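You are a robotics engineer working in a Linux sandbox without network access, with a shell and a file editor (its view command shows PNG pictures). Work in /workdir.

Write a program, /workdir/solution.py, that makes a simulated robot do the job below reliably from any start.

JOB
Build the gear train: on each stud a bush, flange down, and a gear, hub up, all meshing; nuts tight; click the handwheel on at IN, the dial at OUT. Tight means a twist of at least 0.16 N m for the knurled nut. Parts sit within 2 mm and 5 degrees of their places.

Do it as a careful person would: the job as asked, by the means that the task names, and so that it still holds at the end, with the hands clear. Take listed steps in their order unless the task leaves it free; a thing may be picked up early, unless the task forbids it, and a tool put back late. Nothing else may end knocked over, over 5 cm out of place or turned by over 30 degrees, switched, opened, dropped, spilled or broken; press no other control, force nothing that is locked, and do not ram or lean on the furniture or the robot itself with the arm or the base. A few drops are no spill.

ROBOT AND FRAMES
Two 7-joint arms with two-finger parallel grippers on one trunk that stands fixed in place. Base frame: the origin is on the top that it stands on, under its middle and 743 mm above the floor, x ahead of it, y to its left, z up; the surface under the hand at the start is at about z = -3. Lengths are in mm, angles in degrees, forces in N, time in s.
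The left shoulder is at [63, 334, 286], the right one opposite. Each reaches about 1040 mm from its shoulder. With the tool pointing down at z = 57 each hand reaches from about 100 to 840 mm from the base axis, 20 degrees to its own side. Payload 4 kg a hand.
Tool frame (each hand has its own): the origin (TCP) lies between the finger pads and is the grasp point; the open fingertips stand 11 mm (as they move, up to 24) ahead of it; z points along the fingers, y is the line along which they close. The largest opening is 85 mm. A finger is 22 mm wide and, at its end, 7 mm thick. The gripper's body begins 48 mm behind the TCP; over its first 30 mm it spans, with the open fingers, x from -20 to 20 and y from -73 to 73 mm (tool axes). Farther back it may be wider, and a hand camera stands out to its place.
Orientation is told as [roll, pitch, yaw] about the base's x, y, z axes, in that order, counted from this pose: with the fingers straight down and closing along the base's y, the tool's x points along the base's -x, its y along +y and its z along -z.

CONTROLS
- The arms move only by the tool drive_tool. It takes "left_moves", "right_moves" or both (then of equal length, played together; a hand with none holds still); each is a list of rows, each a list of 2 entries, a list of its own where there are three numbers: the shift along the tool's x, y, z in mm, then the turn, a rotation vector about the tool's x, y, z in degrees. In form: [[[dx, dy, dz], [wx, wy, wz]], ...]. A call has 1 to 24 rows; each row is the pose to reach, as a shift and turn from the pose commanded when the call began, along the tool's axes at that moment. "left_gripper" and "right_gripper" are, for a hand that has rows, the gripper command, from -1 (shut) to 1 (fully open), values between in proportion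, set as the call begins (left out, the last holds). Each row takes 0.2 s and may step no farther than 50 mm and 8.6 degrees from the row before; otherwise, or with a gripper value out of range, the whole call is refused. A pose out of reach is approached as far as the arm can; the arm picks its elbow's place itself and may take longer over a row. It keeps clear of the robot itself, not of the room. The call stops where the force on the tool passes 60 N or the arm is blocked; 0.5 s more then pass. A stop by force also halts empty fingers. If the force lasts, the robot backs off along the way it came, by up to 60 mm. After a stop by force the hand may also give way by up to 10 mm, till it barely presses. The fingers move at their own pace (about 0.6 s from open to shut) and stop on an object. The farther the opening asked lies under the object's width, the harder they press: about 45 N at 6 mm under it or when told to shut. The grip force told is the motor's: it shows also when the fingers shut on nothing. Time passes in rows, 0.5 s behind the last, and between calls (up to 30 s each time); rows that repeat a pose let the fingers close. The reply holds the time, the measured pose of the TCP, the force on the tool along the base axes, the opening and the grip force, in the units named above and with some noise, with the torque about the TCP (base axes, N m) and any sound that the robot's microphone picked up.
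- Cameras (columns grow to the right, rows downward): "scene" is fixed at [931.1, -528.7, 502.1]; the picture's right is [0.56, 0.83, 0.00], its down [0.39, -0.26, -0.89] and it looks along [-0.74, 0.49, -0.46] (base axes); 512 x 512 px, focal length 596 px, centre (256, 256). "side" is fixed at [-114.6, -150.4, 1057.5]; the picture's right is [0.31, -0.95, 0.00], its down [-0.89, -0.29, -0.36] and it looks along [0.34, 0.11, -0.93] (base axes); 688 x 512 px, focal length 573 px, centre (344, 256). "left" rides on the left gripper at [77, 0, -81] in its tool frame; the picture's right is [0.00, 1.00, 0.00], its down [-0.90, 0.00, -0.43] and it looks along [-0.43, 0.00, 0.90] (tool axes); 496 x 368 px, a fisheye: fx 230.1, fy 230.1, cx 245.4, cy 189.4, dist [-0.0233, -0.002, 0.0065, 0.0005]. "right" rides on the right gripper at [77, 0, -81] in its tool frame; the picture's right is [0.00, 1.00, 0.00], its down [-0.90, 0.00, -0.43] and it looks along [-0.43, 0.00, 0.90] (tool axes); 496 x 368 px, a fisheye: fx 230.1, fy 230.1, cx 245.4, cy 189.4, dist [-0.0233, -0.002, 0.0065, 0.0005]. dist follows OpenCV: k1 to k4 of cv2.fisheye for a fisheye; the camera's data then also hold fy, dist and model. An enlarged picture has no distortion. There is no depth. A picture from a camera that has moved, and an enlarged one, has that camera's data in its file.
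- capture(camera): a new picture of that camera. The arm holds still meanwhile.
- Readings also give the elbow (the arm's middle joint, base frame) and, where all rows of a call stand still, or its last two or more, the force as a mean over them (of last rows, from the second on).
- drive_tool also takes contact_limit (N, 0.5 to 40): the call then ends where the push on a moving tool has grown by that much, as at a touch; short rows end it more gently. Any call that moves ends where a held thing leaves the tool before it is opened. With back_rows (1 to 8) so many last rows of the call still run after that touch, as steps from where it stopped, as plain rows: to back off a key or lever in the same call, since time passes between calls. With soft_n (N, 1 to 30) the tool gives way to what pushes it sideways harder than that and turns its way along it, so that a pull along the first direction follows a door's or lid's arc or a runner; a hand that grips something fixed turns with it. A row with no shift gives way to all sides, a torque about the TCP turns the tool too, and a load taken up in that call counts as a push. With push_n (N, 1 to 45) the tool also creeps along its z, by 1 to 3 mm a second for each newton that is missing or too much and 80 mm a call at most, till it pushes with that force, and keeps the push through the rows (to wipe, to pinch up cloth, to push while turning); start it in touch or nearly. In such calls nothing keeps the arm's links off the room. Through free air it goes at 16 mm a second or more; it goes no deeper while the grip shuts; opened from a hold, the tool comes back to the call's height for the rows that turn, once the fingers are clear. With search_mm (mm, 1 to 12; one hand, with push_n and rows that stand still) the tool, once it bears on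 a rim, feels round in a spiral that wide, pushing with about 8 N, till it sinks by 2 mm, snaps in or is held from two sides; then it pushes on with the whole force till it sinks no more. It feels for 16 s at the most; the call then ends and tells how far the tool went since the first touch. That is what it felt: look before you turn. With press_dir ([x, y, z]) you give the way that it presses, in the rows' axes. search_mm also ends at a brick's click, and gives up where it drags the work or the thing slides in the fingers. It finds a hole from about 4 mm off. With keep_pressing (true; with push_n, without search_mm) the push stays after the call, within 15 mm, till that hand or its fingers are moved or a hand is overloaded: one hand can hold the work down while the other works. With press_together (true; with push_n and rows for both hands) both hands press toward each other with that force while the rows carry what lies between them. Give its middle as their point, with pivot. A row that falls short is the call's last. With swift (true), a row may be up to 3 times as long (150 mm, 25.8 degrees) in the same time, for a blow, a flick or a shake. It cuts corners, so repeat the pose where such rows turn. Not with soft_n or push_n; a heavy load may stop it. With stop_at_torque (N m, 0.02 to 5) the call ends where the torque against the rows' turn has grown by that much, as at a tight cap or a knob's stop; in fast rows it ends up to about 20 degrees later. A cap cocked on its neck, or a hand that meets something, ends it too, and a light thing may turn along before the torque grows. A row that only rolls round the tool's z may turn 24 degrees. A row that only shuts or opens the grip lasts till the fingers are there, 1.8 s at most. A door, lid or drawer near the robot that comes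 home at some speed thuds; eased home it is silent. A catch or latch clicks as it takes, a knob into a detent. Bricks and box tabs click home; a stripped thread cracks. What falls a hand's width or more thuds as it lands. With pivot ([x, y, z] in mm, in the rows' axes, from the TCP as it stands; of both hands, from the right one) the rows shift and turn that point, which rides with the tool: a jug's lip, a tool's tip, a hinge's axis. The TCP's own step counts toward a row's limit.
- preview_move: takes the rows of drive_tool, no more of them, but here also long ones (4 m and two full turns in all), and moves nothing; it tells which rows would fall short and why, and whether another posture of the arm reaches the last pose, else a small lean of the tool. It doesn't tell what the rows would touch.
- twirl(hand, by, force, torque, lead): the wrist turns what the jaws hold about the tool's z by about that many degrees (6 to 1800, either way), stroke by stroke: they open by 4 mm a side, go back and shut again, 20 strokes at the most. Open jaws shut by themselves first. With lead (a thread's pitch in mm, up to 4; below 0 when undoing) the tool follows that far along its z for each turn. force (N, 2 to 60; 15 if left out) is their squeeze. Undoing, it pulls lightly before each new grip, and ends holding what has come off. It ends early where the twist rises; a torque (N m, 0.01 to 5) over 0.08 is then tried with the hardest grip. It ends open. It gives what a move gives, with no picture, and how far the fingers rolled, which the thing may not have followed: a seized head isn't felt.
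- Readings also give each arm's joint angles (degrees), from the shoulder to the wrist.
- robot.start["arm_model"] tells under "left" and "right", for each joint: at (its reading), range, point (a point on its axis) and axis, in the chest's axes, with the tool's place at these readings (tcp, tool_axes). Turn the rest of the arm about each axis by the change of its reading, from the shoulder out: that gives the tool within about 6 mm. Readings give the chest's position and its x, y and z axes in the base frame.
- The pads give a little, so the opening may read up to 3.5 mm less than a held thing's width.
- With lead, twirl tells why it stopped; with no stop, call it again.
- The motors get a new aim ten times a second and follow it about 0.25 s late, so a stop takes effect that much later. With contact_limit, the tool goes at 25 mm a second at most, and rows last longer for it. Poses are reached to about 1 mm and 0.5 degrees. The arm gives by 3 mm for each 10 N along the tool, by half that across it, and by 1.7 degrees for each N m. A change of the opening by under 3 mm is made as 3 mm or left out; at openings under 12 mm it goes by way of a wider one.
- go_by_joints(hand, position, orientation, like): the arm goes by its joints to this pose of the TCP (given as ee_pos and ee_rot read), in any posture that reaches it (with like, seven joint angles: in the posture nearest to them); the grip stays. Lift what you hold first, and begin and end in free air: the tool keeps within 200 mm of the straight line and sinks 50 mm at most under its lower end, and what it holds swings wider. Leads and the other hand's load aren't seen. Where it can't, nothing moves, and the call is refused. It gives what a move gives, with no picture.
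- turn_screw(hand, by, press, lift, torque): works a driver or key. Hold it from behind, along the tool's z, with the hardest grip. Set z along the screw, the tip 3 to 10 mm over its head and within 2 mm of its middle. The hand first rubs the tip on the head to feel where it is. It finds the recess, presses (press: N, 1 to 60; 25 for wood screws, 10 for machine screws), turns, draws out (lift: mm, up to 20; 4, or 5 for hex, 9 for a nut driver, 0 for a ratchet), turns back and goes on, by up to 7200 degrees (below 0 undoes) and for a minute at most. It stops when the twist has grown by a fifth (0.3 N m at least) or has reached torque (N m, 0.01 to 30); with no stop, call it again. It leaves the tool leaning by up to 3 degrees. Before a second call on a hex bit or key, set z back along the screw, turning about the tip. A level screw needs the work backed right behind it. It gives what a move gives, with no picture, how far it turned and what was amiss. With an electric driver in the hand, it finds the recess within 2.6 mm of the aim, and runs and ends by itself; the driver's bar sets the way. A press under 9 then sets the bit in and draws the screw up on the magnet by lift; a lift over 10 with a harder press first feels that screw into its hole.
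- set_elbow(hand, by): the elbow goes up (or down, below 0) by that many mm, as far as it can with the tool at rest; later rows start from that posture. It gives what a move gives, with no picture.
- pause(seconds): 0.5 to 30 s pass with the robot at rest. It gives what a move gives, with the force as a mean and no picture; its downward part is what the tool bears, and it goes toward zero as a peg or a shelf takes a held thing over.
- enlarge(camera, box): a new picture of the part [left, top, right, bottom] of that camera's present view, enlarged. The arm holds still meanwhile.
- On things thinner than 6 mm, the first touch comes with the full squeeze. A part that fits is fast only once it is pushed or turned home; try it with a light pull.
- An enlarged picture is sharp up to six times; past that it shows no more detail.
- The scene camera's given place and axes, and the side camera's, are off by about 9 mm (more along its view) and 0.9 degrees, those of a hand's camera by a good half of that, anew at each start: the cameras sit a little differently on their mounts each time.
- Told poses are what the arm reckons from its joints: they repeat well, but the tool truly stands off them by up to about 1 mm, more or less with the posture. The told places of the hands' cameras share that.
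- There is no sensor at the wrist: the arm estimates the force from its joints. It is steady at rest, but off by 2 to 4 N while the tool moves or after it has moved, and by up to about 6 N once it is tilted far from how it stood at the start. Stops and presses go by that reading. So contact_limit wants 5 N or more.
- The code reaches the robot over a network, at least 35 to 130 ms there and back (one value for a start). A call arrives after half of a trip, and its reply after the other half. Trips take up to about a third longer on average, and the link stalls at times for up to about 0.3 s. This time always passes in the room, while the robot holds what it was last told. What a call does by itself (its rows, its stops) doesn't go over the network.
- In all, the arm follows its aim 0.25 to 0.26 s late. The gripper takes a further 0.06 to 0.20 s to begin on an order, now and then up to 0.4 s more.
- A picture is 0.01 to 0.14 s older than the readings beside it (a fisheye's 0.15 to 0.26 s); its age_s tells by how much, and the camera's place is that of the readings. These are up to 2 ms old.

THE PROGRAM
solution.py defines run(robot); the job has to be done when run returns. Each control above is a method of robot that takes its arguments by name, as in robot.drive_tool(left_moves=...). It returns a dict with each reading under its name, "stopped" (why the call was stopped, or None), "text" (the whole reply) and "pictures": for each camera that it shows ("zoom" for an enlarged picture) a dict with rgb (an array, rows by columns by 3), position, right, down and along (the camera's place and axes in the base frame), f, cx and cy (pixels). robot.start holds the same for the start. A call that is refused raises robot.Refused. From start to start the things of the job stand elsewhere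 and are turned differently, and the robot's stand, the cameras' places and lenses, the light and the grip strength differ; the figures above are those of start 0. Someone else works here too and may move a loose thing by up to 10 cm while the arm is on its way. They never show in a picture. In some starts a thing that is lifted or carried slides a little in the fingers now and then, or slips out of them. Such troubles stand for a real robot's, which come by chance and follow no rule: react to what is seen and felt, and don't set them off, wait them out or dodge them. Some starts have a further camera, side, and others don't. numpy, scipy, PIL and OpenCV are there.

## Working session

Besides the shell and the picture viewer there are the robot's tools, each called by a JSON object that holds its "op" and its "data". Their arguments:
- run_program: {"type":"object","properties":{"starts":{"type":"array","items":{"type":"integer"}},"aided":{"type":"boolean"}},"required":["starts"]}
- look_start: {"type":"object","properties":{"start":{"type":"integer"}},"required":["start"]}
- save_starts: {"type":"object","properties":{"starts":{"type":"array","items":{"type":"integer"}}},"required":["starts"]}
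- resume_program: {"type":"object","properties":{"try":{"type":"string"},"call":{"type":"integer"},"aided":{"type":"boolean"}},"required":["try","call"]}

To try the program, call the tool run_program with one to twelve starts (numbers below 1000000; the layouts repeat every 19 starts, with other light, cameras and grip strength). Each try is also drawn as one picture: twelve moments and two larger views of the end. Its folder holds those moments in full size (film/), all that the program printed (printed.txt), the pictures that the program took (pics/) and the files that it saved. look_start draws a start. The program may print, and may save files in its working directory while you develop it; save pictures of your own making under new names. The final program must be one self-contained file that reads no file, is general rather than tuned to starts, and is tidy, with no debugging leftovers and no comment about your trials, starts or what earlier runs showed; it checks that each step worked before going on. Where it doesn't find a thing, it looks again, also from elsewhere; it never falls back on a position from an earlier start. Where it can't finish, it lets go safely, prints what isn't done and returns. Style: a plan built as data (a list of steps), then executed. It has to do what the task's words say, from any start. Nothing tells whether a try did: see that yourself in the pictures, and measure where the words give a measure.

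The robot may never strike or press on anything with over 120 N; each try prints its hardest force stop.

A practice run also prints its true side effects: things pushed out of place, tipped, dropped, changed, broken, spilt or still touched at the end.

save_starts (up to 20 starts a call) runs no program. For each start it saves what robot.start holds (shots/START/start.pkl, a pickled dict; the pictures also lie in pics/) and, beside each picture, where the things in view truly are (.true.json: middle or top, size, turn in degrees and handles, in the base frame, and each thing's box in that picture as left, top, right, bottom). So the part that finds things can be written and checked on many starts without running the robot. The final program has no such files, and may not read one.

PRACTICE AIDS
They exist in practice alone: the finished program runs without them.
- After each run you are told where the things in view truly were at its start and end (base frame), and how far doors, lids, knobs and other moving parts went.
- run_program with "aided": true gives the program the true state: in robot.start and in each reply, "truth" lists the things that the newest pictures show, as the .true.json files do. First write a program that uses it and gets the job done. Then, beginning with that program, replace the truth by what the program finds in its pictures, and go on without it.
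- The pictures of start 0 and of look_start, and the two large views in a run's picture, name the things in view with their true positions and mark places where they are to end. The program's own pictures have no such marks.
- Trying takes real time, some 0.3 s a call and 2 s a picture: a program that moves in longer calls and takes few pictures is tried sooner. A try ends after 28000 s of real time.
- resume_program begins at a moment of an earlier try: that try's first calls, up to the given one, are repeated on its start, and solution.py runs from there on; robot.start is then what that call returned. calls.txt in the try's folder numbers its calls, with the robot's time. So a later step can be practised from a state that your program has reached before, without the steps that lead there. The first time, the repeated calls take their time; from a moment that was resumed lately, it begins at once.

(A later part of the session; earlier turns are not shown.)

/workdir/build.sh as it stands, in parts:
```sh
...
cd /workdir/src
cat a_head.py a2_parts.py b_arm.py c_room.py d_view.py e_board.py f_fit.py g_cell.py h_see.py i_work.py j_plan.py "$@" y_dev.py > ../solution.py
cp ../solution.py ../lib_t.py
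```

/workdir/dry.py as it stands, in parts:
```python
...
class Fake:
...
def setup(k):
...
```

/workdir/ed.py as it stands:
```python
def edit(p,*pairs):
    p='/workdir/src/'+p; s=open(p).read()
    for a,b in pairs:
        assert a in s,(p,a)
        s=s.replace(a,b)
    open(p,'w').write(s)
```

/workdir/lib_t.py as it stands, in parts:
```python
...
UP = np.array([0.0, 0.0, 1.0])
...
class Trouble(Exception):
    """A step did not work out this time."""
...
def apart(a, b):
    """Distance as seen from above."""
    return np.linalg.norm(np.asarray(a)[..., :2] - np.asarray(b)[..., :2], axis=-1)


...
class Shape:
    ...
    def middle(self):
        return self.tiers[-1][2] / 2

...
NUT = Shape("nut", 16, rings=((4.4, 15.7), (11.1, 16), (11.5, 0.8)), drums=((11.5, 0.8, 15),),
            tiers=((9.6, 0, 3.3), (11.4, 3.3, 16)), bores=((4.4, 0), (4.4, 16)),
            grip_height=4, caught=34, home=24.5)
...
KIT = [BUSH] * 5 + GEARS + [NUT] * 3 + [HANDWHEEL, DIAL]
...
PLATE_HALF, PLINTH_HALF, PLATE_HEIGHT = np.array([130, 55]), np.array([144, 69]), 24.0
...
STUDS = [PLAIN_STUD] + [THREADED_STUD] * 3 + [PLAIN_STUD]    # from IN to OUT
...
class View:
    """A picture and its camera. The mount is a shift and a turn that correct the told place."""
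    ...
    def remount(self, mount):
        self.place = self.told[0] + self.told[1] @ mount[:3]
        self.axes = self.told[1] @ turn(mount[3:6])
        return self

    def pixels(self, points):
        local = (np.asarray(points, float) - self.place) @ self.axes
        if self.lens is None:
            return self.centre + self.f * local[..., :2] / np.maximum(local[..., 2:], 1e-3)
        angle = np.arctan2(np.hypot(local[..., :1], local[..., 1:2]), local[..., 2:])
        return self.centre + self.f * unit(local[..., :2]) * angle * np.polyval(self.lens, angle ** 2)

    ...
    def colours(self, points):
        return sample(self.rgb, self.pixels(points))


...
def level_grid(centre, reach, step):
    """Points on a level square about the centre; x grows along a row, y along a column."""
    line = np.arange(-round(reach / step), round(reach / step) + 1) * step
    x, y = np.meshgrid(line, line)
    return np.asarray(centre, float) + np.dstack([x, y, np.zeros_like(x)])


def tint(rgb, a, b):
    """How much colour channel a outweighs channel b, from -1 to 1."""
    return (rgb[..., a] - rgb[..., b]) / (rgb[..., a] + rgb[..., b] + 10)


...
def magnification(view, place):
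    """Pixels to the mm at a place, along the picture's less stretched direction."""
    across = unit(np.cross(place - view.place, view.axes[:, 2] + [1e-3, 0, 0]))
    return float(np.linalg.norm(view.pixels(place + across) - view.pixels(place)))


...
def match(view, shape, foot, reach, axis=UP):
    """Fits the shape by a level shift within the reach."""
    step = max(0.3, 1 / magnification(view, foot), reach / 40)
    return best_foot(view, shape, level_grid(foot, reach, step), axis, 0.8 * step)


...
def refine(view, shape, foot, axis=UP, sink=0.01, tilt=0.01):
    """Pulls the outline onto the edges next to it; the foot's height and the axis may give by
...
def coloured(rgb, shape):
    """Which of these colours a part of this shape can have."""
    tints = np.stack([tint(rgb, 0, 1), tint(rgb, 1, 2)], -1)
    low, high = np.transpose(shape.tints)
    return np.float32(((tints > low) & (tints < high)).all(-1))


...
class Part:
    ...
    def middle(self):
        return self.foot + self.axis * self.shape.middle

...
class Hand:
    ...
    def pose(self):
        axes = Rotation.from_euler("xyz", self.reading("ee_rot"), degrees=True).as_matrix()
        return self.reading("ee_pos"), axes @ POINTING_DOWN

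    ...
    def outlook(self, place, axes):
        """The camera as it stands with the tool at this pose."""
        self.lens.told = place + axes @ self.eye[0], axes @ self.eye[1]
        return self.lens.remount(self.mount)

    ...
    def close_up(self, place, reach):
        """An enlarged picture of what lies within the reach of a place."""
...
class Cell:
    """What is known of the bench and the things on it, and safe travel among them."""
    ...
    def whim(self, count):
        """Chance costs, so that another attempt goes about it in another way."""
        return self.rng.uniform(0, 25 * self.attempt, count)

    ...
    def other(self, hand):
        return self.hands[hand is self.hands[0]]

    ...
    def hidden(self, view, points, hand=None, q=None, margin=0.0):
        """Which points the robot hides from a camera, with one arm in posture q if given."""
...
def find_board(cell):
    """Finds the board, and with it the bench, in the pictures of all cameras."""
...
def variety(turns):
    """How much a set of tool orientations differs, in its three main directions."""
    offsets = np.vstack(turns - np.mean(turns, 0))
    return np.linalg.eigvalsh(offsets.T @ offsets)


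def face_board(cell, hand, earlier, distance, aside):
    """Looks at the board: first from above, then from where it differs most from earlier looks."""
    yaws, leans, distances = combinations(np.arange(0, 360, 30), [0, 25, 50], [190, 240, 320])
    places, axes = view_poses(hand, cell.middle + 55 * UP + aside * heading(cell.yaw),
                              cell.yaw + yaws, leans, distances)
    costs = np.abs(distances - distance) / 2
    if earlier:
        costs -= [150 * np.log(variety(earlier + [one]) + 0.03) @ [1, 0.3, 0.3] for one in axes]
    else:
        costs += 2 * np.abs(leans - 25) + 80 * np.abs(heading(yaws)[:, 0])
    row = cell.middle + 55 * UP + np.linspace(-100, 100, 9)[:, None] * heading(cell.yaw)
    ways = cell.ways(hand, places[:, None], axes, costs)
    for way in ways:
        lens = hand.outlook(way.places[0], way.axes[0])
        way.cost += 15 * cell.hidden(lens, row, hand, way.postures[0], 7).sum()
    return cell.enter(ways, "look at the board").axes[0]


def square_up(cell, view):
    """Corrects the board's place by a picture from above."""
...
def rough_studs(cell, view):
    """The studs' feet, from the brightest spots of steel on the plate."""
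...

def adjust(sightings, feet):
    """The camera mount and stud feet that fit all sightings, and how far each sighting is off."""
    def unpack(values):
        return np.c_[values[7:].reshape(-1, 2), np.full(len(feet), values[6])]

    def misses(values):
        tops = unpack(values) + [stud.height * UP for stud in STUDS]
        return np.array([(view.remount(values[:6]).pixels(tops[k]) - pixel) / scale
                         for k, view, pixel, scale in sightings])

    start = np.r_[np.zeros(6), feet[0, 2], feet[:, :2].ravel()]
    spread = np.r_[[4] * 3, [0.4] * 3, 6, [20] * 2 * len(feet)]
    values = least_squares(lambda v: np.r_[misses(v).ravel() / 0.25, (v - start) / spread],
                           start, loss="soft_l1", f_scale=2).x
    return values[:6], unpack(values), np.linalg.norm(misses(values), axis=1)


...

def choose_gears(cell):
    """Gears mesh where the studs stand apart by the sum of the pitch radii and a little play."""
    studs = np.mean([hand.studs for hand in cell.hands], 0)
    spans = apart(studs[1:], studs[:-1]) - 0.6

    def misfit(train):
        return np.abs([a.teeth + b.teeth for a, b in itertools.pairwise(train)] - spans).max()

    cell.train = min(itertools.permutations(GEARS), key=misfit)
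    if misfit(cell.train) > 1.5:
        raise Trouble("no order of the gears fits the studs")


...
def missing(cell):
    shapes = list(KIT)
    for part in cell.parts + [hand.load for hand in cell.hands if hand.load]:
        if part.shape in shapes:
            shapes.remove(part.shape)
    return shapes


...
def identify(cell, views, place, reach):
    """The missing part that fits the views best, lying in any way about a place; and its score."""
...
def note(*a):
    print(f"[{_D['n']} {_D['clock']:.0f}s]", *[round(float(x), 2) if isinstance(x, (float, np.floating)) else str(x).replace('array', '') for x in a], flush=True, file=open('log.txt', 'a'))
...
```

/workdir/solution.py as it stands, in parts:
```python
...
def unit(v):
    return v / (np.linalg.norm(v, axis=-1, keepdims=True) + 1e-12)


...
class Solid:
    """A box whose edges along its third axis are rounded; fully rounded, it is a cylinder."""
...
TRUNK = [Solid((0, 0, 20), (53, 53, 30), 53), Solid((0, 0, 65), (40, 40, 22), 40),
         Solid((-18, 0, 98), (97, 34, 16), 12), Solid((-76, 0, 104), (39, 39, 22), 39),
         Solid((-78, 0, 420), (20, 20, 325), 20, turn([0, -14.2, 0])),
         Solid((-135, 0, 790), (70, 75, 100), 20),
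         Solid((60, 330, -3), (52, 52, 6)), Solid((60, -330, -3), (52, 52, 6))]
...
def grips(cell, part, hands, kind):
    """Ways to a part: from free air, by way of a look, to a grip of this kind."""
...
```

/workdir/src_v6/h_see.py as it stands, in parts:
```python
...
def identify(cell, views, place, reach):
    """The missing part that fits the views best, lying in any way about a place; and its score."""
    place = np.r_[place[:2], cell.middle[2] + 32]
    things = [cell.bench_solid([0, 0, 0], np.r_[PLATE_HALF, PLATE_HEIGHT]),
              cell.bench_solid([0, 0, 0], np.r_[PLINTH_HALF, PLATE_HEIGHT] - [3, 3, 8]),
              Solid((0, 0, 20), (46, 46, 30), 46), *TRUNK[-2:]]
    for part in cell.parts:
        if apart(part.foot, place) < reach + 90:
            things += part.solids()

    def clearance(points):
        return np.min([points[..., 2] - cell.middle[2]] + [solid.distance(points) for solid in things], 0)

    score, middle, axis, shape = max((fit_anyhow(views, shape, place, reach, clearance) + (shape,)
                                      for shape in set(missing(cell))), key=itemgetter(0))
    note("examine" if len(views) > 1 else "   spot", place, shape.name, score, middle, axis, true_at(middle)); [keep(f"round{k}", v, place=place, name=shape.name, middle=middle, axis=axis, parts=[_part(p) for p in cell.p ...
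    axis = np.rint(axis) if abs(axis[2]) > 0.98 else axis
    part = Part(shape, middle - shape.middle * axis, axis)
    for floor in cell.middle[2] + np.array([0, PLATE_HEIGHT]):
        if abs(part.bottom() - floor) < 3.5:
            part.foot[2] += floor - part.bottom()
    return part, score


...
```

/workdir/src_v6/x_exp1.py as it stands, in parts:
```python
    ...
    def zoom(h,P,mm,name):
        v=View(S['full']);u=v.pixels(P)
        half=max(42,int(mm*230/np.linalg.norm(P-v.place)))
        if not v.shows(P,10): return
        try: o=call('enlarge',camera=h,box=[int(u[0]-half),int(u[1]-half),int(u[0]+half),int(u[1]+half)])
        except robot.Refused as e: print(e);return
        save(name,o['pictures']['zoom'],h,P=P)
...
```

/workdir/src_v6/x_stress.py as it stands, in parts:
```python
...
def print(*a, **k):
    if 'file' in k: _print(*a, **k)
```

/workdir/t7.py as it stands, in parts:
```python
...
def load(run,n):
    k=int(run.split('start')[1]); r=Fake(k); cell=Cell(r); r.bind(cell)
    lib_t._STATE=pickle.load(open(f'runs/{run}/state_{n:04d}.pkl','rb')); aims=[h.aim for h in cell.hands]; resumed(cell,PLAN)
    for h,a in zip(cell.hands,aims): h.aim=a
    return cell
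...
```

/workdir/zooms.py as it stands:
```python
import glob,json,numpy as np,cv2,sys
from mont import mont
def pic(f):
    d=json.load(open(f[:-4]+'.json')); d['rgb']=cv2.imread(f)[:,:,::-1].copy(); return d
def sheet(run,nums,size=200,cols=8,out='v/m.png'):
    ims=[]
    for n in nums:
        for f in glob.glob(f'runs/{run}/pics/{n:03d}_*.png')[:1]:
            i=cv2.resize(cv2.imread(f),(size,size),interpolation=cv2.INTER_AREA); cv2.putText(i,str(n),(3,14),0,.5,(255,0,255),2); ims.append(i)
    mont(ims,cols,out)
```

View /workdir/v/m.png

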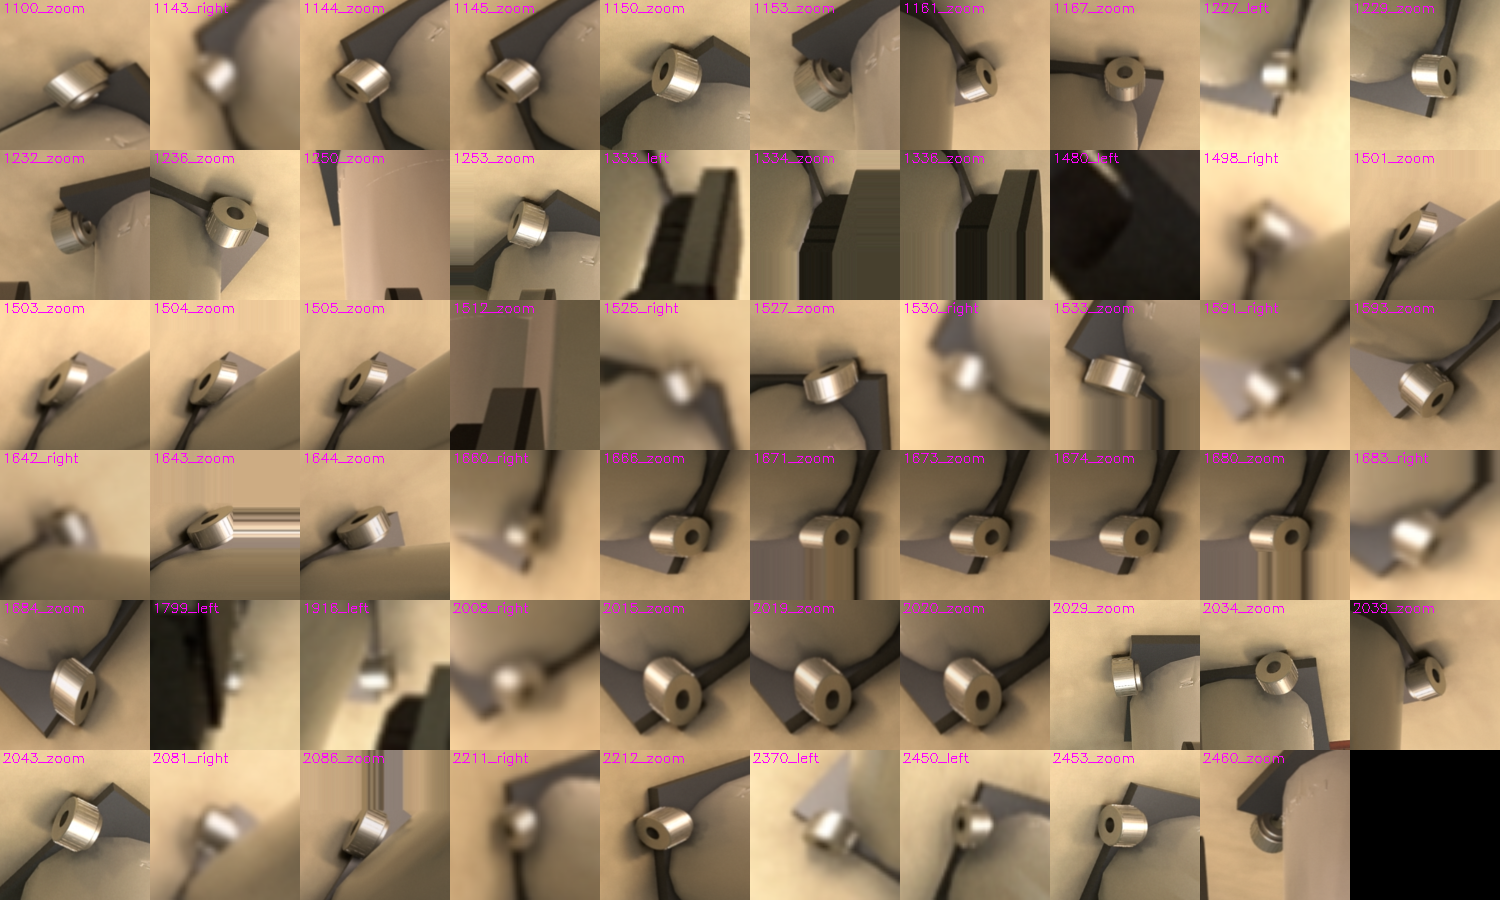

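View /workdir/runs/038_start220/film.png

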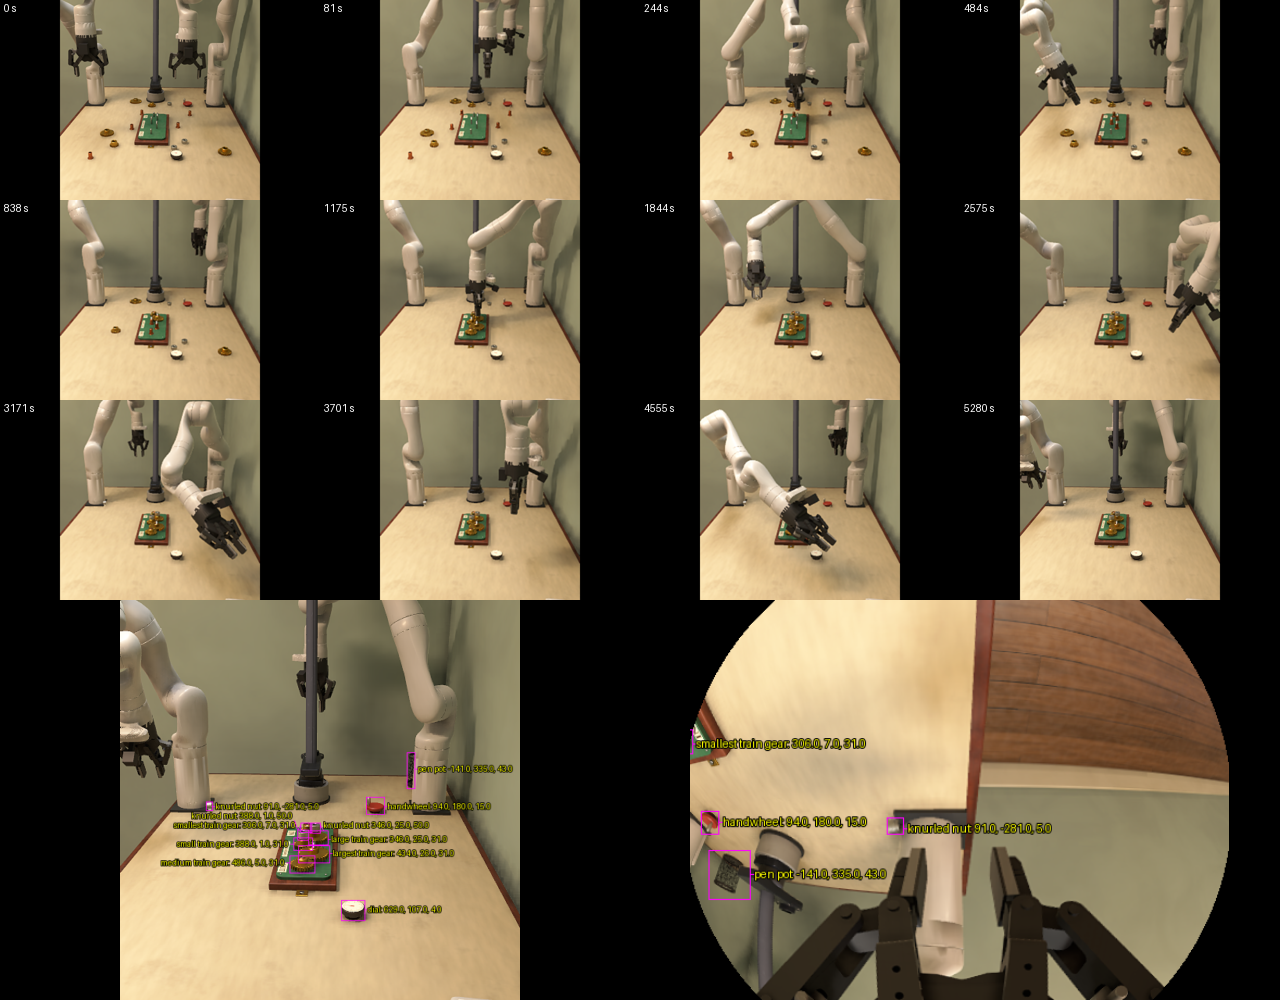

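```bash
cd /workdir && cat src/c_room.py; sed -n 1,42p src/g_cell.py; sed -n '258,$p' src/g_cell.py
```

```text
# ---------------------------------------------------------------- obstacles and paths

@dataclass
class Solid:
    """A box whose edges along its third axis are rounded; fully rounded, it is a cylinder."""
    centre: tuple
    half: tuple
    rounding: float = 0.0
    axes: np.ndarray = field(default_factory=lambda: np.eye(3))

    def distance(self, points):
        over = np.abs((points - self.centre) @ self.axes) - self.half
        flat = self.corner(over[..., 0] + self.rounding, over[..., 1] + self.rounding)
        return self.corner(flat - self.rounding, over[..., 2])

    @staticmethod
    def corner(a, b):
        return np.hypot(np.maximum(a, 0), np.maximum(b, 0)) + np.minimum(np.maximum(a, b), 0)


# The robot's mast (foot, neck, plate, boss, pole, head) and the plates under its arms.
TRUNK = [Solid((0, 0, 20), (53, 53, 30), 53), Solid((0, 0, 65), (40, 40, 22), 40),
         Solid((-18, 0, 98), (97, 34, 16), 12), Solid((-76, 0, 104), (39, 39, 22), 39),
         Solid((-78, 0, 420), (20, 20, 325), 20, turn([0, -14.2, 0])),
         Solid((-135, 0, 790), (70, 75, 100), 20),
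         Solid((60, 330, -3), (52, 52, 6)), Solid((60, -330, -3), (52, 52, 6))]
MAST_SPHERES = np.array([(0, 0, 20, 60), (0, 0, 65, 45), (-135, 0, 790, 110)]
                        + [(x, 0, 100, 40) for x in (-78, -40, 0, 30, 55)]
                        + [(-0.253 * z, 0, 112 + z, 22) for z in range(0, 620, 20)])


def sphere_gaps(centres, radii, others, other_radii):
    """For each posture of a batch, the least gap between two sets of spheres."""
    squares = (np.sum(centres ** 2, -1)[..., None] + np.sum(others ** 2, -1)[..., None, :]
               - 2 * centres @ np.swapaxes(others, -1, -2))
    return (np.sqrt(np.maximum(squares, 0)) - radii[:, None] - other_radii).min((-2, -1))


def between(a, b, step=2.5):
    return np.linspace(a, b, int(np.abs(b - a).max() / step) + 2)


def find_path(arm, start, goal, gaps, rng):
    """Joint waypoints from start to goal along which gaps(postures) stays wide enough, or None.
    Two random trees grow toward each other; the longer that takes, the less room is wanted."""
    ends, wanted = np.array([start, goal]), 25
    at_ends, droop = gaps(ends), max(DROOP, arm.droop(ends).max() + 5)

    def free(q):
        away = np.linalg.norm(q[:, None] - ends, axis=-1)
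        clear = gaps(q) > np.minimum((at_ends - 2 + 0.25 * away).min(1), wanted)
        return clear & (arm.droop(q) < droop)

    def grow(tree, aim):
        nodes, parents = tree
        near = int(np.argmin(np.linalg.norm(np.array(nodes) - aim, axis=1)))
        steps = between(nodes[near], aim)[1:]
        clear = free(steps)
        count = len(steps) if clear.all() else int(np.argmin(clear) * 0.8)
        if count:
            nodes.append(steps[count - 1])
            parents.append(near)
        return count > 0, clear.all()

    def branch(tree):
        chain = [len(tree[0]) - 1]
        while chain[-1]:
            chain.append(tree[1][chain[-1]])
        return [tree[0][i] for i in chain]

    if free(between(start, goal)).all():
        return [start, goal]
    trees = ([start], [0]), ([goal], [0])
    for attempt in range(700):
        wanted = max(25 - attempt / 30, 12)
        own, other = trees[attempt % 2], trees[1 - attempt % 2]
        aim = start + rng.random(7) * (goal - start) + rng.normal(0, min(12 + attempt / 3, 80), 7)
        aim[[1, 3]] *= min(2 * rng.random(), 1)     # drawn up, the arm is most free to turn
        if rng.random() < 0.5:
            aim = np.where(rng.random(7) < 0.5, aim, rng.choice(own[0]))
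        if grow(own, np.clip(aim, arm.low + 5, arm.high - 5))[0] and grow(other, own[0][-1])[1]:
            break
    else:
        return None
    path = branch(trees[0])[::-1] + branch(trees[1])[1:]
    for _ in range(60):
        i, j = np.sort(rng.integers(0, len(path) - 1, 2))
        a, b = (path[k] + rng.random() * (path[k + 1] - path[k]) for k in (i, j))
        if i < j and free(between(a, b)).all():
            path = path[:i + 1] + [a, b] + path[j + 1:]
    short = [0]
    while short[-1] < len(path) - 1:
        short.append(next(j for j in range(len(path) - 1, short[-1], -1)
                          if j == short[-1] + 1 or free(between(path[short[-1]], path[j])).all()))
    return [path[i] for i in short]


def gentle_legs(arm, a, b):
    """Splits a joint move till the tool neither swings wide nor sinks on any leg."""
    places = arm.tool(np.linspace(a, b, 15))[0]
    swing = np.linalg.norm(places - np.linspace(places[0], places[-1], 15), axis=1).max()
    if swing < 170 and places[:, 2].min() > places[[0, -1], 2].min() - 35:
        return [b]
    return gentle_legs(arm, a, (a + b) / 2) + gentle_legs(arm, (a + b) / 2, b)


# ---------------------------------------------------------------- the robot in its room

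@dataclass(eq=False)
class Part:
    shape: Shape
    foot: np.ndarray
    axis: np.ndarray = field(default_factory=UP.copy)
    mark: np.ndarray = field(default_factory=lambda: np.zeros(3))   # toward a tooth or the knob
    stud: int = None                                                # where it is fitted

    def carried(self, place, axes):
        return Part(self.shape, place + axes @ self.foot, axes @ self.axis, axes @ self.mark)

    def upright(self):
        return self.axis[2] > 0.99

    def middle(self):
        return self.foot + self.axis * self.shape.middle

    def bottom(self):
        return self.foot[2] - self.shape.depth(self.axis[2])

    def solids(self):
        shape = self.shape
        if not self.upright():
            size = np.hypot(shape.radius, shape.height / 2)
            return [Solid(self.middle(), (size,) * 3, size)]
        tiers = [(shape.width / 2, shape.height), (shape.radius, shape.drums[0][1])]
        return [Solid(self.foot + UP * top / 2, (r, r, top / 2), r) for r, top in tiers]


@dataclass
class Way:
    """A way in for one hand: tool poses and postures, from free air to the work."""
    cost: float
    hand: "Hand"
    opening: float
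    places: np.ndarray
    axes: np.ndarray
    postures: np.ndarray


            q, index, gaps = q[keep], index[keep], gaps[keep]
            postures = np.concatenate([q[:, None], postures[keep]], 1)
        costs = (np.broadcast_to(costs, len(places))[index] + 900 / (gaps + 3)
                 + 300 / hand.arm.slack(postures).min(1) + 15 * (hand.arm.droop(q) / DROOP) ** 3
                 + np.linalg.norm(q - hand.joints(), axis=1) / 10)
        return [Way(costs[i], hand, opening, places[index[i]], axes[index[i]], postures[i])
                for i in np.argsort(costs)[:60]]

    def hidden(self, view, points, hand=None, q=None, margin=0.0):
        """Which points the robot hides from a camera, with one arm in posture q if given."""
        bodies = [each.spheres(q if each is hand else None) for each in self.hands]
        centres = np.vstack([body[0][0] for body in bodies] + [MAST_SPHERES[:, :3]]) - view.place
        radii = np.concatenate([body[1] for body in bodies] + [MAST_SPHERES[:, 3]])
        ranges = np.linalg.norm(centres, axis=1)
        ahead = ranges > radii + margin + 8
        along = unit(points - view.place) @ centres[ahead].T
        reach = np.linalg.norm(points - view.place, axis=-1, keepdims=True)
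        nearest = np.clip(along, 0, reach)
        misses = ranges[ahead] ** 2 - 2 * nearest * along + nearest ** 2
        return (misses < (radii + margin)[ahead] ** 2).any(-1)

    def travel(self, hand, goal):
        """Takes the arm to a posture, if there is a path. If the arm leaves it, a new one is sought."""
        with contextlib.suppress(self.robot.Refused):
            for _ in range(3):
                path = find_path(hand.arm, hand.joints(), goal, lambda q: self.gaps(hand, q), self.rng)
                if path is None:
                    note("no path", hand.name, hand.joints(), goal)
                    break
                for q in (q for a, b in itertools.pairwise(path) for q in gentle_legs(hand.arm, a, b)):
                    if not hand.swing(q):
                        break
                if np.linalg.norm(hand.spheres()[0] - hand.spheres(goal)[0], axis=-1).max() < 45:
                    return True
        return False

    def make_room(self, hand, postures, wanted=70):
        """Parks the other arm if it stands too near these postures or the path to them."""
        idle = self.other(hand)
        path = between(hand.joints(), postures[0], 15)

        def room(q, postures):
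            centres, radii = hand.spheres(postures)
            return sphere_gaps(*idle.spheres(q), np.vstack(centres), np.tile(radii, len(centres)))

        if room(idle.joints(), postures) > wanted and room(idle.joints(), path) > wanted / 2:
            return
        q = np.column_stack(combinations(np.arange(-165, 166, 15), [-25, 0, 25, 50], [0], [45, 90, 120],
                                         [0], [0], [idle.joints()[6]])).astype(float)
        q[:, 5] = np.minimum(180 - q[:, 1] - q[:, 3], 110)
        q = q[self.gaps(idle, q) > 15]
        costs = (np.linalg.norm(q - idle.joints(), axis=1) / 5 + self.whim(len(q))
                 - np.interp(room(q, postures), [-100, 30, wanted, 250], [-2600, 0, 100, 200])
                 - np.minimum(room(q, path), 250) / 2
                 - np.minimum(apart(idle.arm.tool(q)[0], self.middle), 600) / 4)
        for _ in range(3):
            best = q[costs.argmin()]
            if self.travel(idle, best):
                return
            costs += 200 * (np.abs(q[:, 0] - best[0]) < 50)

    def enter(self, ways, what):
        """Travels to the start of the best way that the robot can follow, and returns it."""
        tried = []
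        for way in sorted(ways, key=lambda way: way.cost):
            hand = way.hand
            if len(tried) == 8:
                break
            if any(old.hand is hand and np.abs(old.postures - way.postures).max() < 20 for old in tried):
                continue
            tried.append(way)
            self.make_room(hand, way.postures)
            if self.gaps(hand, way.postures, things=[]).min() < 0 or not self.travel(hand, way.postures[0]):
                continue
            if len(way.places) == 1 or hand.can_glide(way.places[1:], way.axes[1:]):
                return way
        raise Trouble(f"no clear way to {what}")
```

```bash
cd /workdir && cat t_round.py; cat t_cal.py; sed -n 1,60p dry.py; grep -n "def spheres" -B22 -A24 src/b_arm.py
```

```text
from devlib import *
import glob,sys,re
def sets():
    out=[]
    for d in sorted(glob.glob('runs/017_start*')):
        F=sorted(glob.glob(d+'/round*'),key=lambda f:(f[-8:],f))
        out+=[F[i:i+4] for i in range(0,len(F),4)]
    return out
if __name__=='__main__':
    S=sets(); rows=[]
    for i,F in enumerate(S):
        D=[kept(f) for f in F]; print(i,F[0][5:],D[0]['name'],D[0]['t']['centre'],D[0]['t']['tilt'],D[0]['view'].rgb.shape,[int(np.degrees(np.arcsin(-d['view'].axes[2,2]))) for d in D])
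        if i<12: rows.append(np.hstack([cv2.resize(bgr(d['view']),(200,200),interpolation=cv2.INTER_AREA) for d in D]))
    cv2.imwrite('v/m.png',np.hstack([np.vstack(rows[:6]),np.vstack(rows[6:12])]))
from devlib import *
from lib_t import *
import glob,time
from types import SimpleNamespace as NS
np.set_printoptions(precision=2,suppress=True,linewidth=160)
obs=[]
t=time.time()
for k in (0,1,2,3,4,5,7):
    row=[]
    for j in range(5):
        d=pickle.load(open(f'runs/006_start4/left_c{k}_s{j}.pkl','rb'));v=View(d['pic'])
        sh=NS(rings=[(2.8,0),(4,-1.6)],drums=[(4,-6,-1.6)])
        p,s=match(v,sh,d['P'],14);p2,_,q=refine(v,sh,p)
        obs.append((k,j,v,v.pixels(p2)));row.append(f'{s:.2f}/{q:.2f}')
    R=d['pose'][1];print(k,row,R.T@(v.place-d['pose'][0]))
print(time.time()-t)
def ba(obs,f=False):
    def res(x):
        o=[]
        for k,j,v,u in obs:
            v.remount(x[:6]);P=x[7:].reshape(5,3)[j]
            o.append(((v.pixels(P)-v.centre)*(1+x[6]*f)+v.centre-u)/magnification(v,P))
        return np.r_[np.ravel(o)/.2,x[:3]/4,x[3:6]/.4,x[6]]
    r=least_squares(res,np.r_[np.zeros(7),np.ravel([(333,26,45),(374,45,57),(418,21,57),(465,48,57),(517,28,45)])])
    S=r.x[7:].reshape(5,3)
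    print(r.x[:6],r.x[6]*100,S.ravel(),apart(S[1:],S[:-1]),(r.fun[:-7]*.2).std());return r
r=ba(obs);print((r.fun[:-7]*.2).reshape(-1,10))
ba(obs,True)
for ks in [(0,1,2),(1,2),(1,2,4),(1,4,5),(0,1,2,3),(2,3,4,7)]: ba([o for o in obs if o[0] in ks])
np.save('mount4.npy',r.x[:6])
from devlib import *
import lib_t,sys,time
from lib_t import *
lib_t.note=lambda *a:None
lib_t.keep=lambda *a,**k:None
lib_t.checkpoint=lambda *a:None
class Fake:
    class Refused(Exception): pass
    def __init__(s,k): s.start=start(k); s.n=0
    def capture(s,camera): return s.start
    def bind(s,cell): s.c=cell; s.H={h.name:h for h in cell.hands}
    def reply(s,h,q,w=None):
        (p,),(A,)=h.arm.tool(q); s.n+=1
        o={'stopped':None,h.name+'_joint angles':q,h.name+'_ee_pos':p,h.name+'_ee_rot':Rotation.from_matrix(A@POINTING_DOWN).as_euler('xyz',degrees=True)}
        if w is not None: o[h.name+'_width']=w
        return o
    def go_by_joints(s,hand,position,orientation,like): return s.reply(s.H[hand],np.array(like))
    def preview_move(s,**k): return {'text':''}
    def pause(s,seconds): return {}
    def drive_tool(s,**k):
        h=s.H['left' if 'left_moves' in k else 'right']; q=h.joints(); (p,),(A,)=h.arm.tool(q)
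        for d,w in k[h.name+'_moves']:
            (q,),ok=h.arm.follow(q,p+A@d,(A@turn(w))[None])
        g=k.get(h.name+'_gripper')
        return s.reply(h,q,None if g is None else max(23,(g+1)*42.5))
def setup(k):
    r=Fake(k); cell=Cell(r); r.bind(cell); find_board(cell)
    T={}
    for c in ('scene','side','left','right'):
        try:
            for t in truth(k,c): T[tuple(t['centre'])]=t
        except FileNotFoundError: pass
    lib_t._D['truth']=list(T.values()); cell.parts=true_parts(); cell.middle[2]=cell.parts[0].foot[2]; lib_t._D['truth']=None
    for h in cell.hands: h.studs=cell.middle+np.array([(-90,0,24),(-50,20,24),(-8,-5,24),(40,20,24),(90,0,24)])@turn(cell.yaw*UP).T
    cell.train=[GEARS[i] for i in (0,3,1,4,2)]
    return cell
45-            axes[j + 1:] = axes[j + 1:] @ back.T
46-        self.points, self.tcp = points[:7], points[7]
47-        self.axes, self.hand = axes[:7], Rotation.from_matrix(axes[7:].T).as_matrix()
48-        self.shoulder = np.r_[points[0, :2], points[1, 2]]
49-        self.lengths = np.diff(points[[1, 3, 5, 7], 2])
50-        side = np.sign(self.shoulder[1])
51-        self.body = self.shoulder + ARM_SPHERES[:, :3] * [0, side, 1]
52-
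53-    def links(self, q):
54-        """Turn and shift of the foot and each link, away from the stretched arm."""
55-        q = np.atleast_2d(q)
56-        turns, shifts = [np.tile(np.eye(3), (len(q), 1, 1))], [np.zeros((len(q), 3))]
57-        for j in range(7):
58-            step = turn(q[:, j, None] * self.axes[j])
59-            shifts.append(shifts[-1] + apply(turns[-1], self.points[j] - step @ self.points[j]))
60-            turns.append(turns[-1] @ step)
61-        return np.stack(turns, 1), np.stack(shifts, 1)
62-
63-    def tool(self, q):
64-        turns, shifts = self.links(q)
65-        return turns[:, 7] @ self.tcp + shifts[:, 7], turns[:, 7] @ self.hand
66-
67:    def spheres(self, q, opening, load=None):
68-        """Centres and radii of the spheres that cover the arm and, if given, its load."""
69-        turns, shifts = self.links(q)
70-        link = ARM_SPHERES[:, 0].astype(int)
71-        hand = np.vstack([HAND_SPHERES, finger_spheres(opening)] + ([] if load is None else [load]))
72-        stretched = hand[:, :3] @ self.hand.T + self.tcp
73-        centres = [apply(turns[:, link], self.body) + shifts[:, link],
74-                   stretched @ turns[:, 7].transpose(0, 2, 1) + shifts[:, 7:]]
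75-        return np.concatenate(centres, 1), np.r_[ARM_SPHERES[:, 3], hand[:, 3]]
76-
77-    def slack(self, q):
78-        """How far the nearest joint is from its stop."""
79-        return np.minimum(q - self.low, self.high - q).min(-1)
80-
81-    def droop(self, q):
82-        """How far the elbow hangs under the highest place that it could take."""
83-        turns, shifts = self.links(q)
84-        elbow, wrist = (turns[:, j] @ self.points[j] + shifts[:, j] - self.shoulder for j in (3, 5))
85-        along = unit(wrist)
86-        out = elbow - along * np.sum(elbow * along, 1, keepdims=True)
87-        return np.linalg.norm(out, axis=1) * np.linalg.norm(along[:, :2], axis=1) - out[:, 2]
88-
89-    def follow(self, q, places, axes, rounds=5):
90-        """The postures next to q that give these tool poses, and which of them do."""
91-        q = np.array(q, float, ndmin=2)
```

```bash
cd /workdir && sed -n 1,36p src/b_arm.py; nproc; cat > t_220.py <<'EOF'
from zooms import *
from dry import *
cell=setup(220%19); print(cell.middle,cell.yaw); cell.middle[2]=-6
cell.parts=[Part(s,np.array([900,900+50*i,0.])) for i,s in enumerate(KIT) if i!=10]
print([s.name for s in missing(cell)])
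P=np.array([91,-281,5.])
V=lambda n:View(pic(f'runs/038_start220/pics/{n}_zoom.png'))
for ns in ((1150,1153,1161,1167),(2029,2034,2039,2043),(1144,),(2015,),(2453,)):
    views=[V(n) for n in ns]
    part,score=identify(cell,views,P,0); print(ns,part.middle(),part.axis,round(score,2))
    for v in views:
        c=v.colours(level_grid(P,7,1)).reshape(-1,3); print('   ',np.percentile(tint(c,0,1),[10,50,90]),np.percentile(tint(c,1,2),[10,50,90]),coloured(c,NUT).mean().round(2))
EOF
python t_220.py
```

```text
# ---------------------------------------------------------------- arm model

# Spheres that cover a stretched arm: joints before it, sideways, height over the shoulder, radius.
ARM_SPHERES = np.array([
    (0, 0, -250, 56), (0, 0, -200, 56), (0, 0, -150, 54), (0, 0, -100, 54), (1, -14, -50, 56),
    (1, -22, 0, 56), (2, 34, 0, 56), (2, 42, 65, 52), (2, 28, 130, 54), (2, 12, 185, 54),
    (3, 12, 240, 54), (3, 28, 295, 54), (3, 42, 355, 52), (3, 34, 421, 56), (4, -24, 421, 56),
    (4, -32, 480, 48), (4, -20, 535, 46), (4, -4, 585, 44), (5, 0, 635, 44), (5, 16, 685, 44),
    (5, 24, 735, 46), (6, -26, 735, 46), (6, -18, 785, 44), (6, 0, 830, 44)], float)
COLUMN = 6      # so many of them stand over the arm's foot
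UPPER_ARM = 9   # from this one on they can meet the room
FOREARM = 17    # from this one on they can meet that column
DROOP = 80      # with its elbow lower than this, the arm may prefer a posture of its own
# Spheres that cover the gripper's body and the cameras, in the tool frame.
HAND_SPHERES = np.array([
    (0, 0, -175, 46), (0, 0, -140, 45), (0, 0, -108, 43), (0, -18, -68, 24), (0, 18, -68, 24),
    (52, -26, -160, 27), (52, 26, -160, 27), (84, 0, -96, 27), (-40, 0, -115, 24)], float)


def fingertip(opening):
    """How far the fingertips stand ahead of the TCP."""
    return float(np.interp(opening, [0, 15, 30, 45, 60, 72, 85],
                           [24.3, 24.0, 23.0, 21.2, 18.3, 15.2, 11.0]))


def finger_spheres(opening):
    tip, y = fingertip(opening), opening / 2
    one = np.array([
        (-7, y + 3.5, tip - 4, 5), (7, y + 3.5, tip - 4, 5), (0, y + 3.5, tip - 20, 11.5),
        (0, y + 10, tip - 42, 16), (0, 30 + 0.55 * y, tip - 64, 20), (0, 46, -80, 22)])
    return np.vstack([one, one * [1, -1, 1, 1]])


class Arm:
    """Kinematics of one arm, for whole batches of postures at a time."""

2
[390.   5.  -3.] 0.0
['nut']
(1150, 1153, 1161, 1167) [  91.7  -281.1     5.85] [-0.18  0.98 -0.06] 0.43
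    [0.   0.07 0.08] [0.01 0.12 0.17] 0.99
    [0.06 0.08 0.09] [0.1  0.13 0.15] 1.0
    [0.07 0.08 0.09] [0.11 0.14 0.17] 1.0
    [0.08 0.09 0.1 ] [0.13 0.16 0.17] 1.0
(2029, 2034, 2039, 2043) [  93.   -280.4     5.39] [-0.23 -0.25 -0.94] 0.25
    [0.   0.05 0.07] [0.01 0.1  0.14] 1.0
    [0.06 0.08 0.08] [0.1  0.15 0.16] 1.0
    [0.07 0.08 0.09] [0.11 0.15 0.17] 1.0
    [0.   0.06 0.07] [0.   0.09 0.15] 1.0
(1144,) [  95.2 -271.4    8.9] [0.33 0.23 0.92] 0.52
    [0.   0.05 0.08] [0.01 0.06 0.11] 1.0
(2015,) [  98.1 -270.6    9.6] [-0.16  0.99  0.03] 0.71
    [0.05 0.08 0.1 ] [0.07 0.12 0.17] 1.0
(2453,) [  93.6 -269.3   18.2] [-0.06  0.97  0.22] 0.54
    [0.   0.06 0.07] [0.02 0.11 0.15] 1.0
```

```bash
cd /workdir && python - <<'EOF'
from ed import edit
edit('h_see.py',("""              Solid((0, 0, 20), (46, 46, 30), 46), *TRUNK[-2:]]
""","""              Solid((0, 0, 20), (46, 46, 30), 46)]
    things += [Solid(hand.arm.shoulder, (44, 44, 400), 44) for hand in cell.hands]
"""))
EOF
./build.sh; cp final_v2.py solution.py; cat >> t_220.py <<'EOF'
cell.parts=[]
print([h.arm.shoulder for h in cell.hands])
ax=unit(np.array([-.95,.3,0]))
for ax in (ax,-ax):
  part=Part(NUT,P-8*ax,ax); cell.parts=[part]
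  for kind in (tumbled_grips,rough_grips):
    W=sorted(grips(cell,part,cell.hands,kind),key=lambda w:w.cost); print(kind.__name__,len(W),[(w.hand.name,round(w.cost),w.axes[0][:,2],w.axes[0][:,1]) for w in W[:2]])
EOF
python t_220.py | grep -v "^    \["
```

```text
[390.   5.  -3.] 0.0
['nut']
(1150, 1153, 1161, 1167) [  91.7  -281.      5.62] [-0.19  0.98 -0.03] 0.52
(2029, 2034, 2039, 2043) [  92.3  -282.2     5.41] [-0.15  0.99  0.  ] 0.58
(1144,) [  95.  -271.8    9. ] [0.29 0.29 0.91] 0.54
(2015,) [  97.4  -274.7     5.59] [-0.19  0.98 -0.02] 0.74
(2453,) [  91.   -279.5     5.61] [-0.21  0.98  0.05] 0.69
[array([ 60. , 330. , 285.7]), array([  60. , -330. ,  285.7])]
tumbled_grips 0 []
rough_grips 120 [('left', 812, array([-0.13, -0.4 , -0.91]), array([ 0.95, -0.3 ,  0.  ])), ('left', 813, array([-0.13, -0.4 , -0.91]), array([ 0.95, -0.3 ,  0.  ]))]
tumbled_grips 0 []
rough_grips 120 [('left', 812, array([-0.13, -0.4 , -0.91]), array([ 0.95, -0.3 ,  0.  ])), ('left', 813, array([-0.13, -0.4 , -0.91]), array([ 0.95, -0.3 ,  0.  ]))]
```

```bash
cd /workdir && python - <<'EOF'
s=open('src/h_see.py').read()
a=s.index('def adjust('); b=s.index('def choose_gears')
new='''def sightings_in(looks, mount, feet, reach):
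    """Yields the close-ups that show their stud within the reach, with its top's pixel and the scale."""
    for k, view in looks:
        foot, score = match(view.remount(mount), STUDS[k], feet[k], reach)
        foot, _, share = refine(view, STUDS[k], foot)
        top = foot + STUDS[k].height * UP
        if score > 0.4 and share > 0.45:
            yield k, view, view.pixels(top), magnification(view, top)


def adjust(sightings, guess, doubt):
    """The camera mount and the stud feet, within about the doubt of the guess, that fit the
    sightings; and those sightings that agree with them."""
    def unpack(values):
        return np.c_[values[7:].reshape(-1, 2), np.full(len(guess), values[6])]

    def misses(values):
        tops = unpack(values) + [stud.height * UP for stud in STUDS]
        return np.reshape([(view.remount(values[:6]).pixels(tops[k]) - pixel) / scale
                           for k, view, pixel, scale in sightings], (-1, 2))

    values = start = np.r_[np.zeros(6), guess[0, 2], guess[:, :2].ravel()]
    spread = np.r_[4, 4, 7, [0.5] * 3, min(doubt, 6), [doubt] * 2 * len(guess)]
    for loss in ("soft_l1", "cauchy"):
        values = least_squares(lambda v: np.r_[misses(v).ravel() / 0.25, (v - start) / spread],
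                               values, loss=loss, f_scale=2).x
    good = np.linalg.norm(misses(values), axis=1) < 1
    return values[:6], unpack(values), list(itertools.compress(sightings, good))


def measure_studs(cell, side):
    """Sights the studs from several sides, which also tells how the camera sits on its mount."""
    hand, sides, looks, sightings = cell.hands[side], [], [], []
    hand.mount, known = np.zeros(6), cell.other(hand).studs
    for stance in ((320, 0), (190, 0), (190, -70), (240, 70), (190, -70), (190, 70), (190, 0)):
        sides.append(face_board(cell, hand, sides, *stance))
        if len(sides) == 1:
            overview = hand.close_up(cell.middle + PLATE_HEIGHT * UP, 170)
            square_up(cell, overview)
            feet = guess = rough_studs(cell, overview) if known is None else known
        tops, lens = feet + [stud.height * UP for stud in STUDS], hand.outlook(*hand.pose())
        shown = np.flatnonzero(lens.shows(tops, 20) & ~cell.hidden(lens, tops, margin=5))
        new = [(k, hand.close_up(tops[k], 30)) for k in shown]
        looks += new
        sightings += sightings_in(new, hand.mount, feet, 20)
        hand.mount, feet, _ = adjust(sightings, guess, 20 if known is None else 1)
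    for reach in (10, 4):
        hand.mount, feet, good = adjust(list(sightings_in(looks, hand.mount, feet, reach)), feet, 20)
    note("calibrated", variety([view.axes for _, view, *_ in good]), hand.name, hand.mount, feet.ravel(), apart(feet[1:], feet[:-1]), len(looks), len(good), None if known is None else np.abs(feet - known).max(0))
    if (np.bincount([k for k, *_ in good], minlength=len(STUDS)).min() < 3 or len(good) < 0.7 * len(looks)
            or variety([view.axes for _, view, *_ in good])[0] < 0.6):
        raise Trouble("the studs were not seen well enough")
    hand.studs, cell.middle[2] = feet, feet[0, 2] - PLATE_HEIGHT
    square_up(cell, overview.remount(hand.mount))


'''
open('src/h_see.py','w').write(s[:a]+new+s[b:])
from ed import edit
edit('h_see.py',("    costs = np.abs(distances - distance) / 2\n","    costs = np.abs(distances - distance) / 2 + cell.whim(len(yaws))\n"))
EOF
./build.sh; cp final_v2.py solution.py
cat > t_replay.py <<'EOF'
import sys,time,pickle
from zooms import *
import lib_t
from lib_t import *
from dry import Fake
LOG=[]
lib_t.note=lambda *a:LOG.append(a)
def groups(run):
    F=sorted(glob.glob(f'{run}/pics/*zoom.png'),key=lambda f:int(f.split('/')[-1].split('_')[0]))[:100]; G=[];last=None
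    for f in F:
        p=np.array(json.load(open(f[:-4]+'.json'))['position'])
        if last is None or np.abs(p-last).max()>3 or len(G[-1])>=(6 if len(G) in (1,8) else 5): G.append([])
        G[-1].append(f); last=p
    return G[:14]
def replay(run,extra=0,seed=0):
    r=Fake(0); r.start=dict(r.start,pictures={f.split('_')[-1][:-4]:pic(f) for f in glob.glob(f'{run}/pics/000_*.png')})
    cell=Cell(r); cell.hidden=lambda v,p,*a,**k:np.zeros(np.shape(p)[:-1],bool); find_board(cell)
    G=groups(run); rng=np.random.default_rng(seed); S={}
    def face(cell,hand,*a):
        S['P']=[pic(f) for f in G.pop(0)]
        for d in S['P']:
            v=View(d,S['e']); d.update(position=v.place,right=v.axes[:,0],down=v.axes[:,1],along=v.axes[:,2])
        return v.axes
    def off(d,hand,top):
        v=View(d,hand.mount); return np.linalg.norm(v.pixels(top)-v.size/2)/magnification(v,top)
    lib_t.face_board=face
    out=[]
    for side,hand in enumerate(cell.hands):
        S['e']=extra*rng.normal(0,[3,3,6,.4,.4,.4])
        class Lens:
            def shows(s,tops,b):
                from scipy.optimize import linear_sum_assignment as lsa
                key=(run,side,len(G))
                if key not in A: A[key]=lsa(np.array([[off(d,hand,t)**2 for t in tops] for d in S['P']]))[1]
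                S['P']=[S['P'][i] for i in np.argsort(A[key])]
                return np.isin(range(5),A[key])
        hand.outlook=lambda *a:Lens()
        hand.close_up=lambda *a:View(S['P'].pop(0),hand.mount)
        try: measure_studs(cell,side); ok=1
        except Trouble as e: ok=str(e)
        l=LOG[-1]; out.append((ok,l[1][:2].round(1),l[3].round(1),l[6],l[7],l[8]))
    return cell,out
A={}
if __name__=='__main__':
    for run in sys.argv[1:]:
        c0,o=replay(run); print(run[5:],*o[0][:5],'|',*o[1],flush=True)
        for seed in (1,2):
            try:
                c,o=replay(run,1.0,seed+hash(run)%1000); print('      stress',[(a[0],a[4]) for a in o],[None if h.studs is None else np.abs(h.studs-g.studs).max().round(2) for h,g in zip(c.hands,c0.hands)],flush=True)
            except Exception as e: print('   exc',repr(e))
EOF
time python t_replay.py runs/038_start219 runs/038_start220 2>&1 | sed 's/np.float64//g'
```

```text
038_start219 1 [ 4.7 33.8] [-1.7 -0.5 -8.7 -0.6 -0.1  0.5] 34 34 | 1 [ 5.  33.9] [ 4.9  2.4 14.9 -0.5  0.9 -0.2] 35 35 [0.22 0.16 0.11]
      stress [(1, 34), (1, 35)] [(0.0), (0.0)]
      stress [(1, 34), (1, 35)] [(0.02), (0.02)]
038_start220 1 [ 4.8 33.6] [-3.5  3.3 -3.7  0.6  0.2 -0.3] 35 35 | 1 [ 4.7 22.8] [-1.1 -4.5 -3.2 -0.1  0.4  0.2] 35 27 [1.38 0.72 0.5 ]
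      stress [(1, 35), (1, 27)] [(0.0), (0.02)]
      stress [(1, 35), (1, 27)] [(0.01), (0.02)]
real	1m35.397s
user	1m31.935s
sys	0m5.095s
```

```bash
cd /workdir && sed -i 's/for seed in (1,2):/for seed in (1,):/' t_replay.py; export OMP_NUM_THREADS=1 OPENBLAS_NUM_THREADS=1; (python t_replay.py runs/038_start* runs/023_start10[0-5] > o1.txt 2>&1 &  python t_replay.py runs/033_start* runs/023_start10[6-9] runs/023_start11* > o2.txt 2>&1; wait); cat o1.txt o2.txt | sed 's/np.float64//g' | paste - - | tr -s ' \t' ' ' | cut -c1-220
```

```text
Still running in the background as job /tmp/bash_jobs.1000/a12d13583e02 (pid 11021).
```

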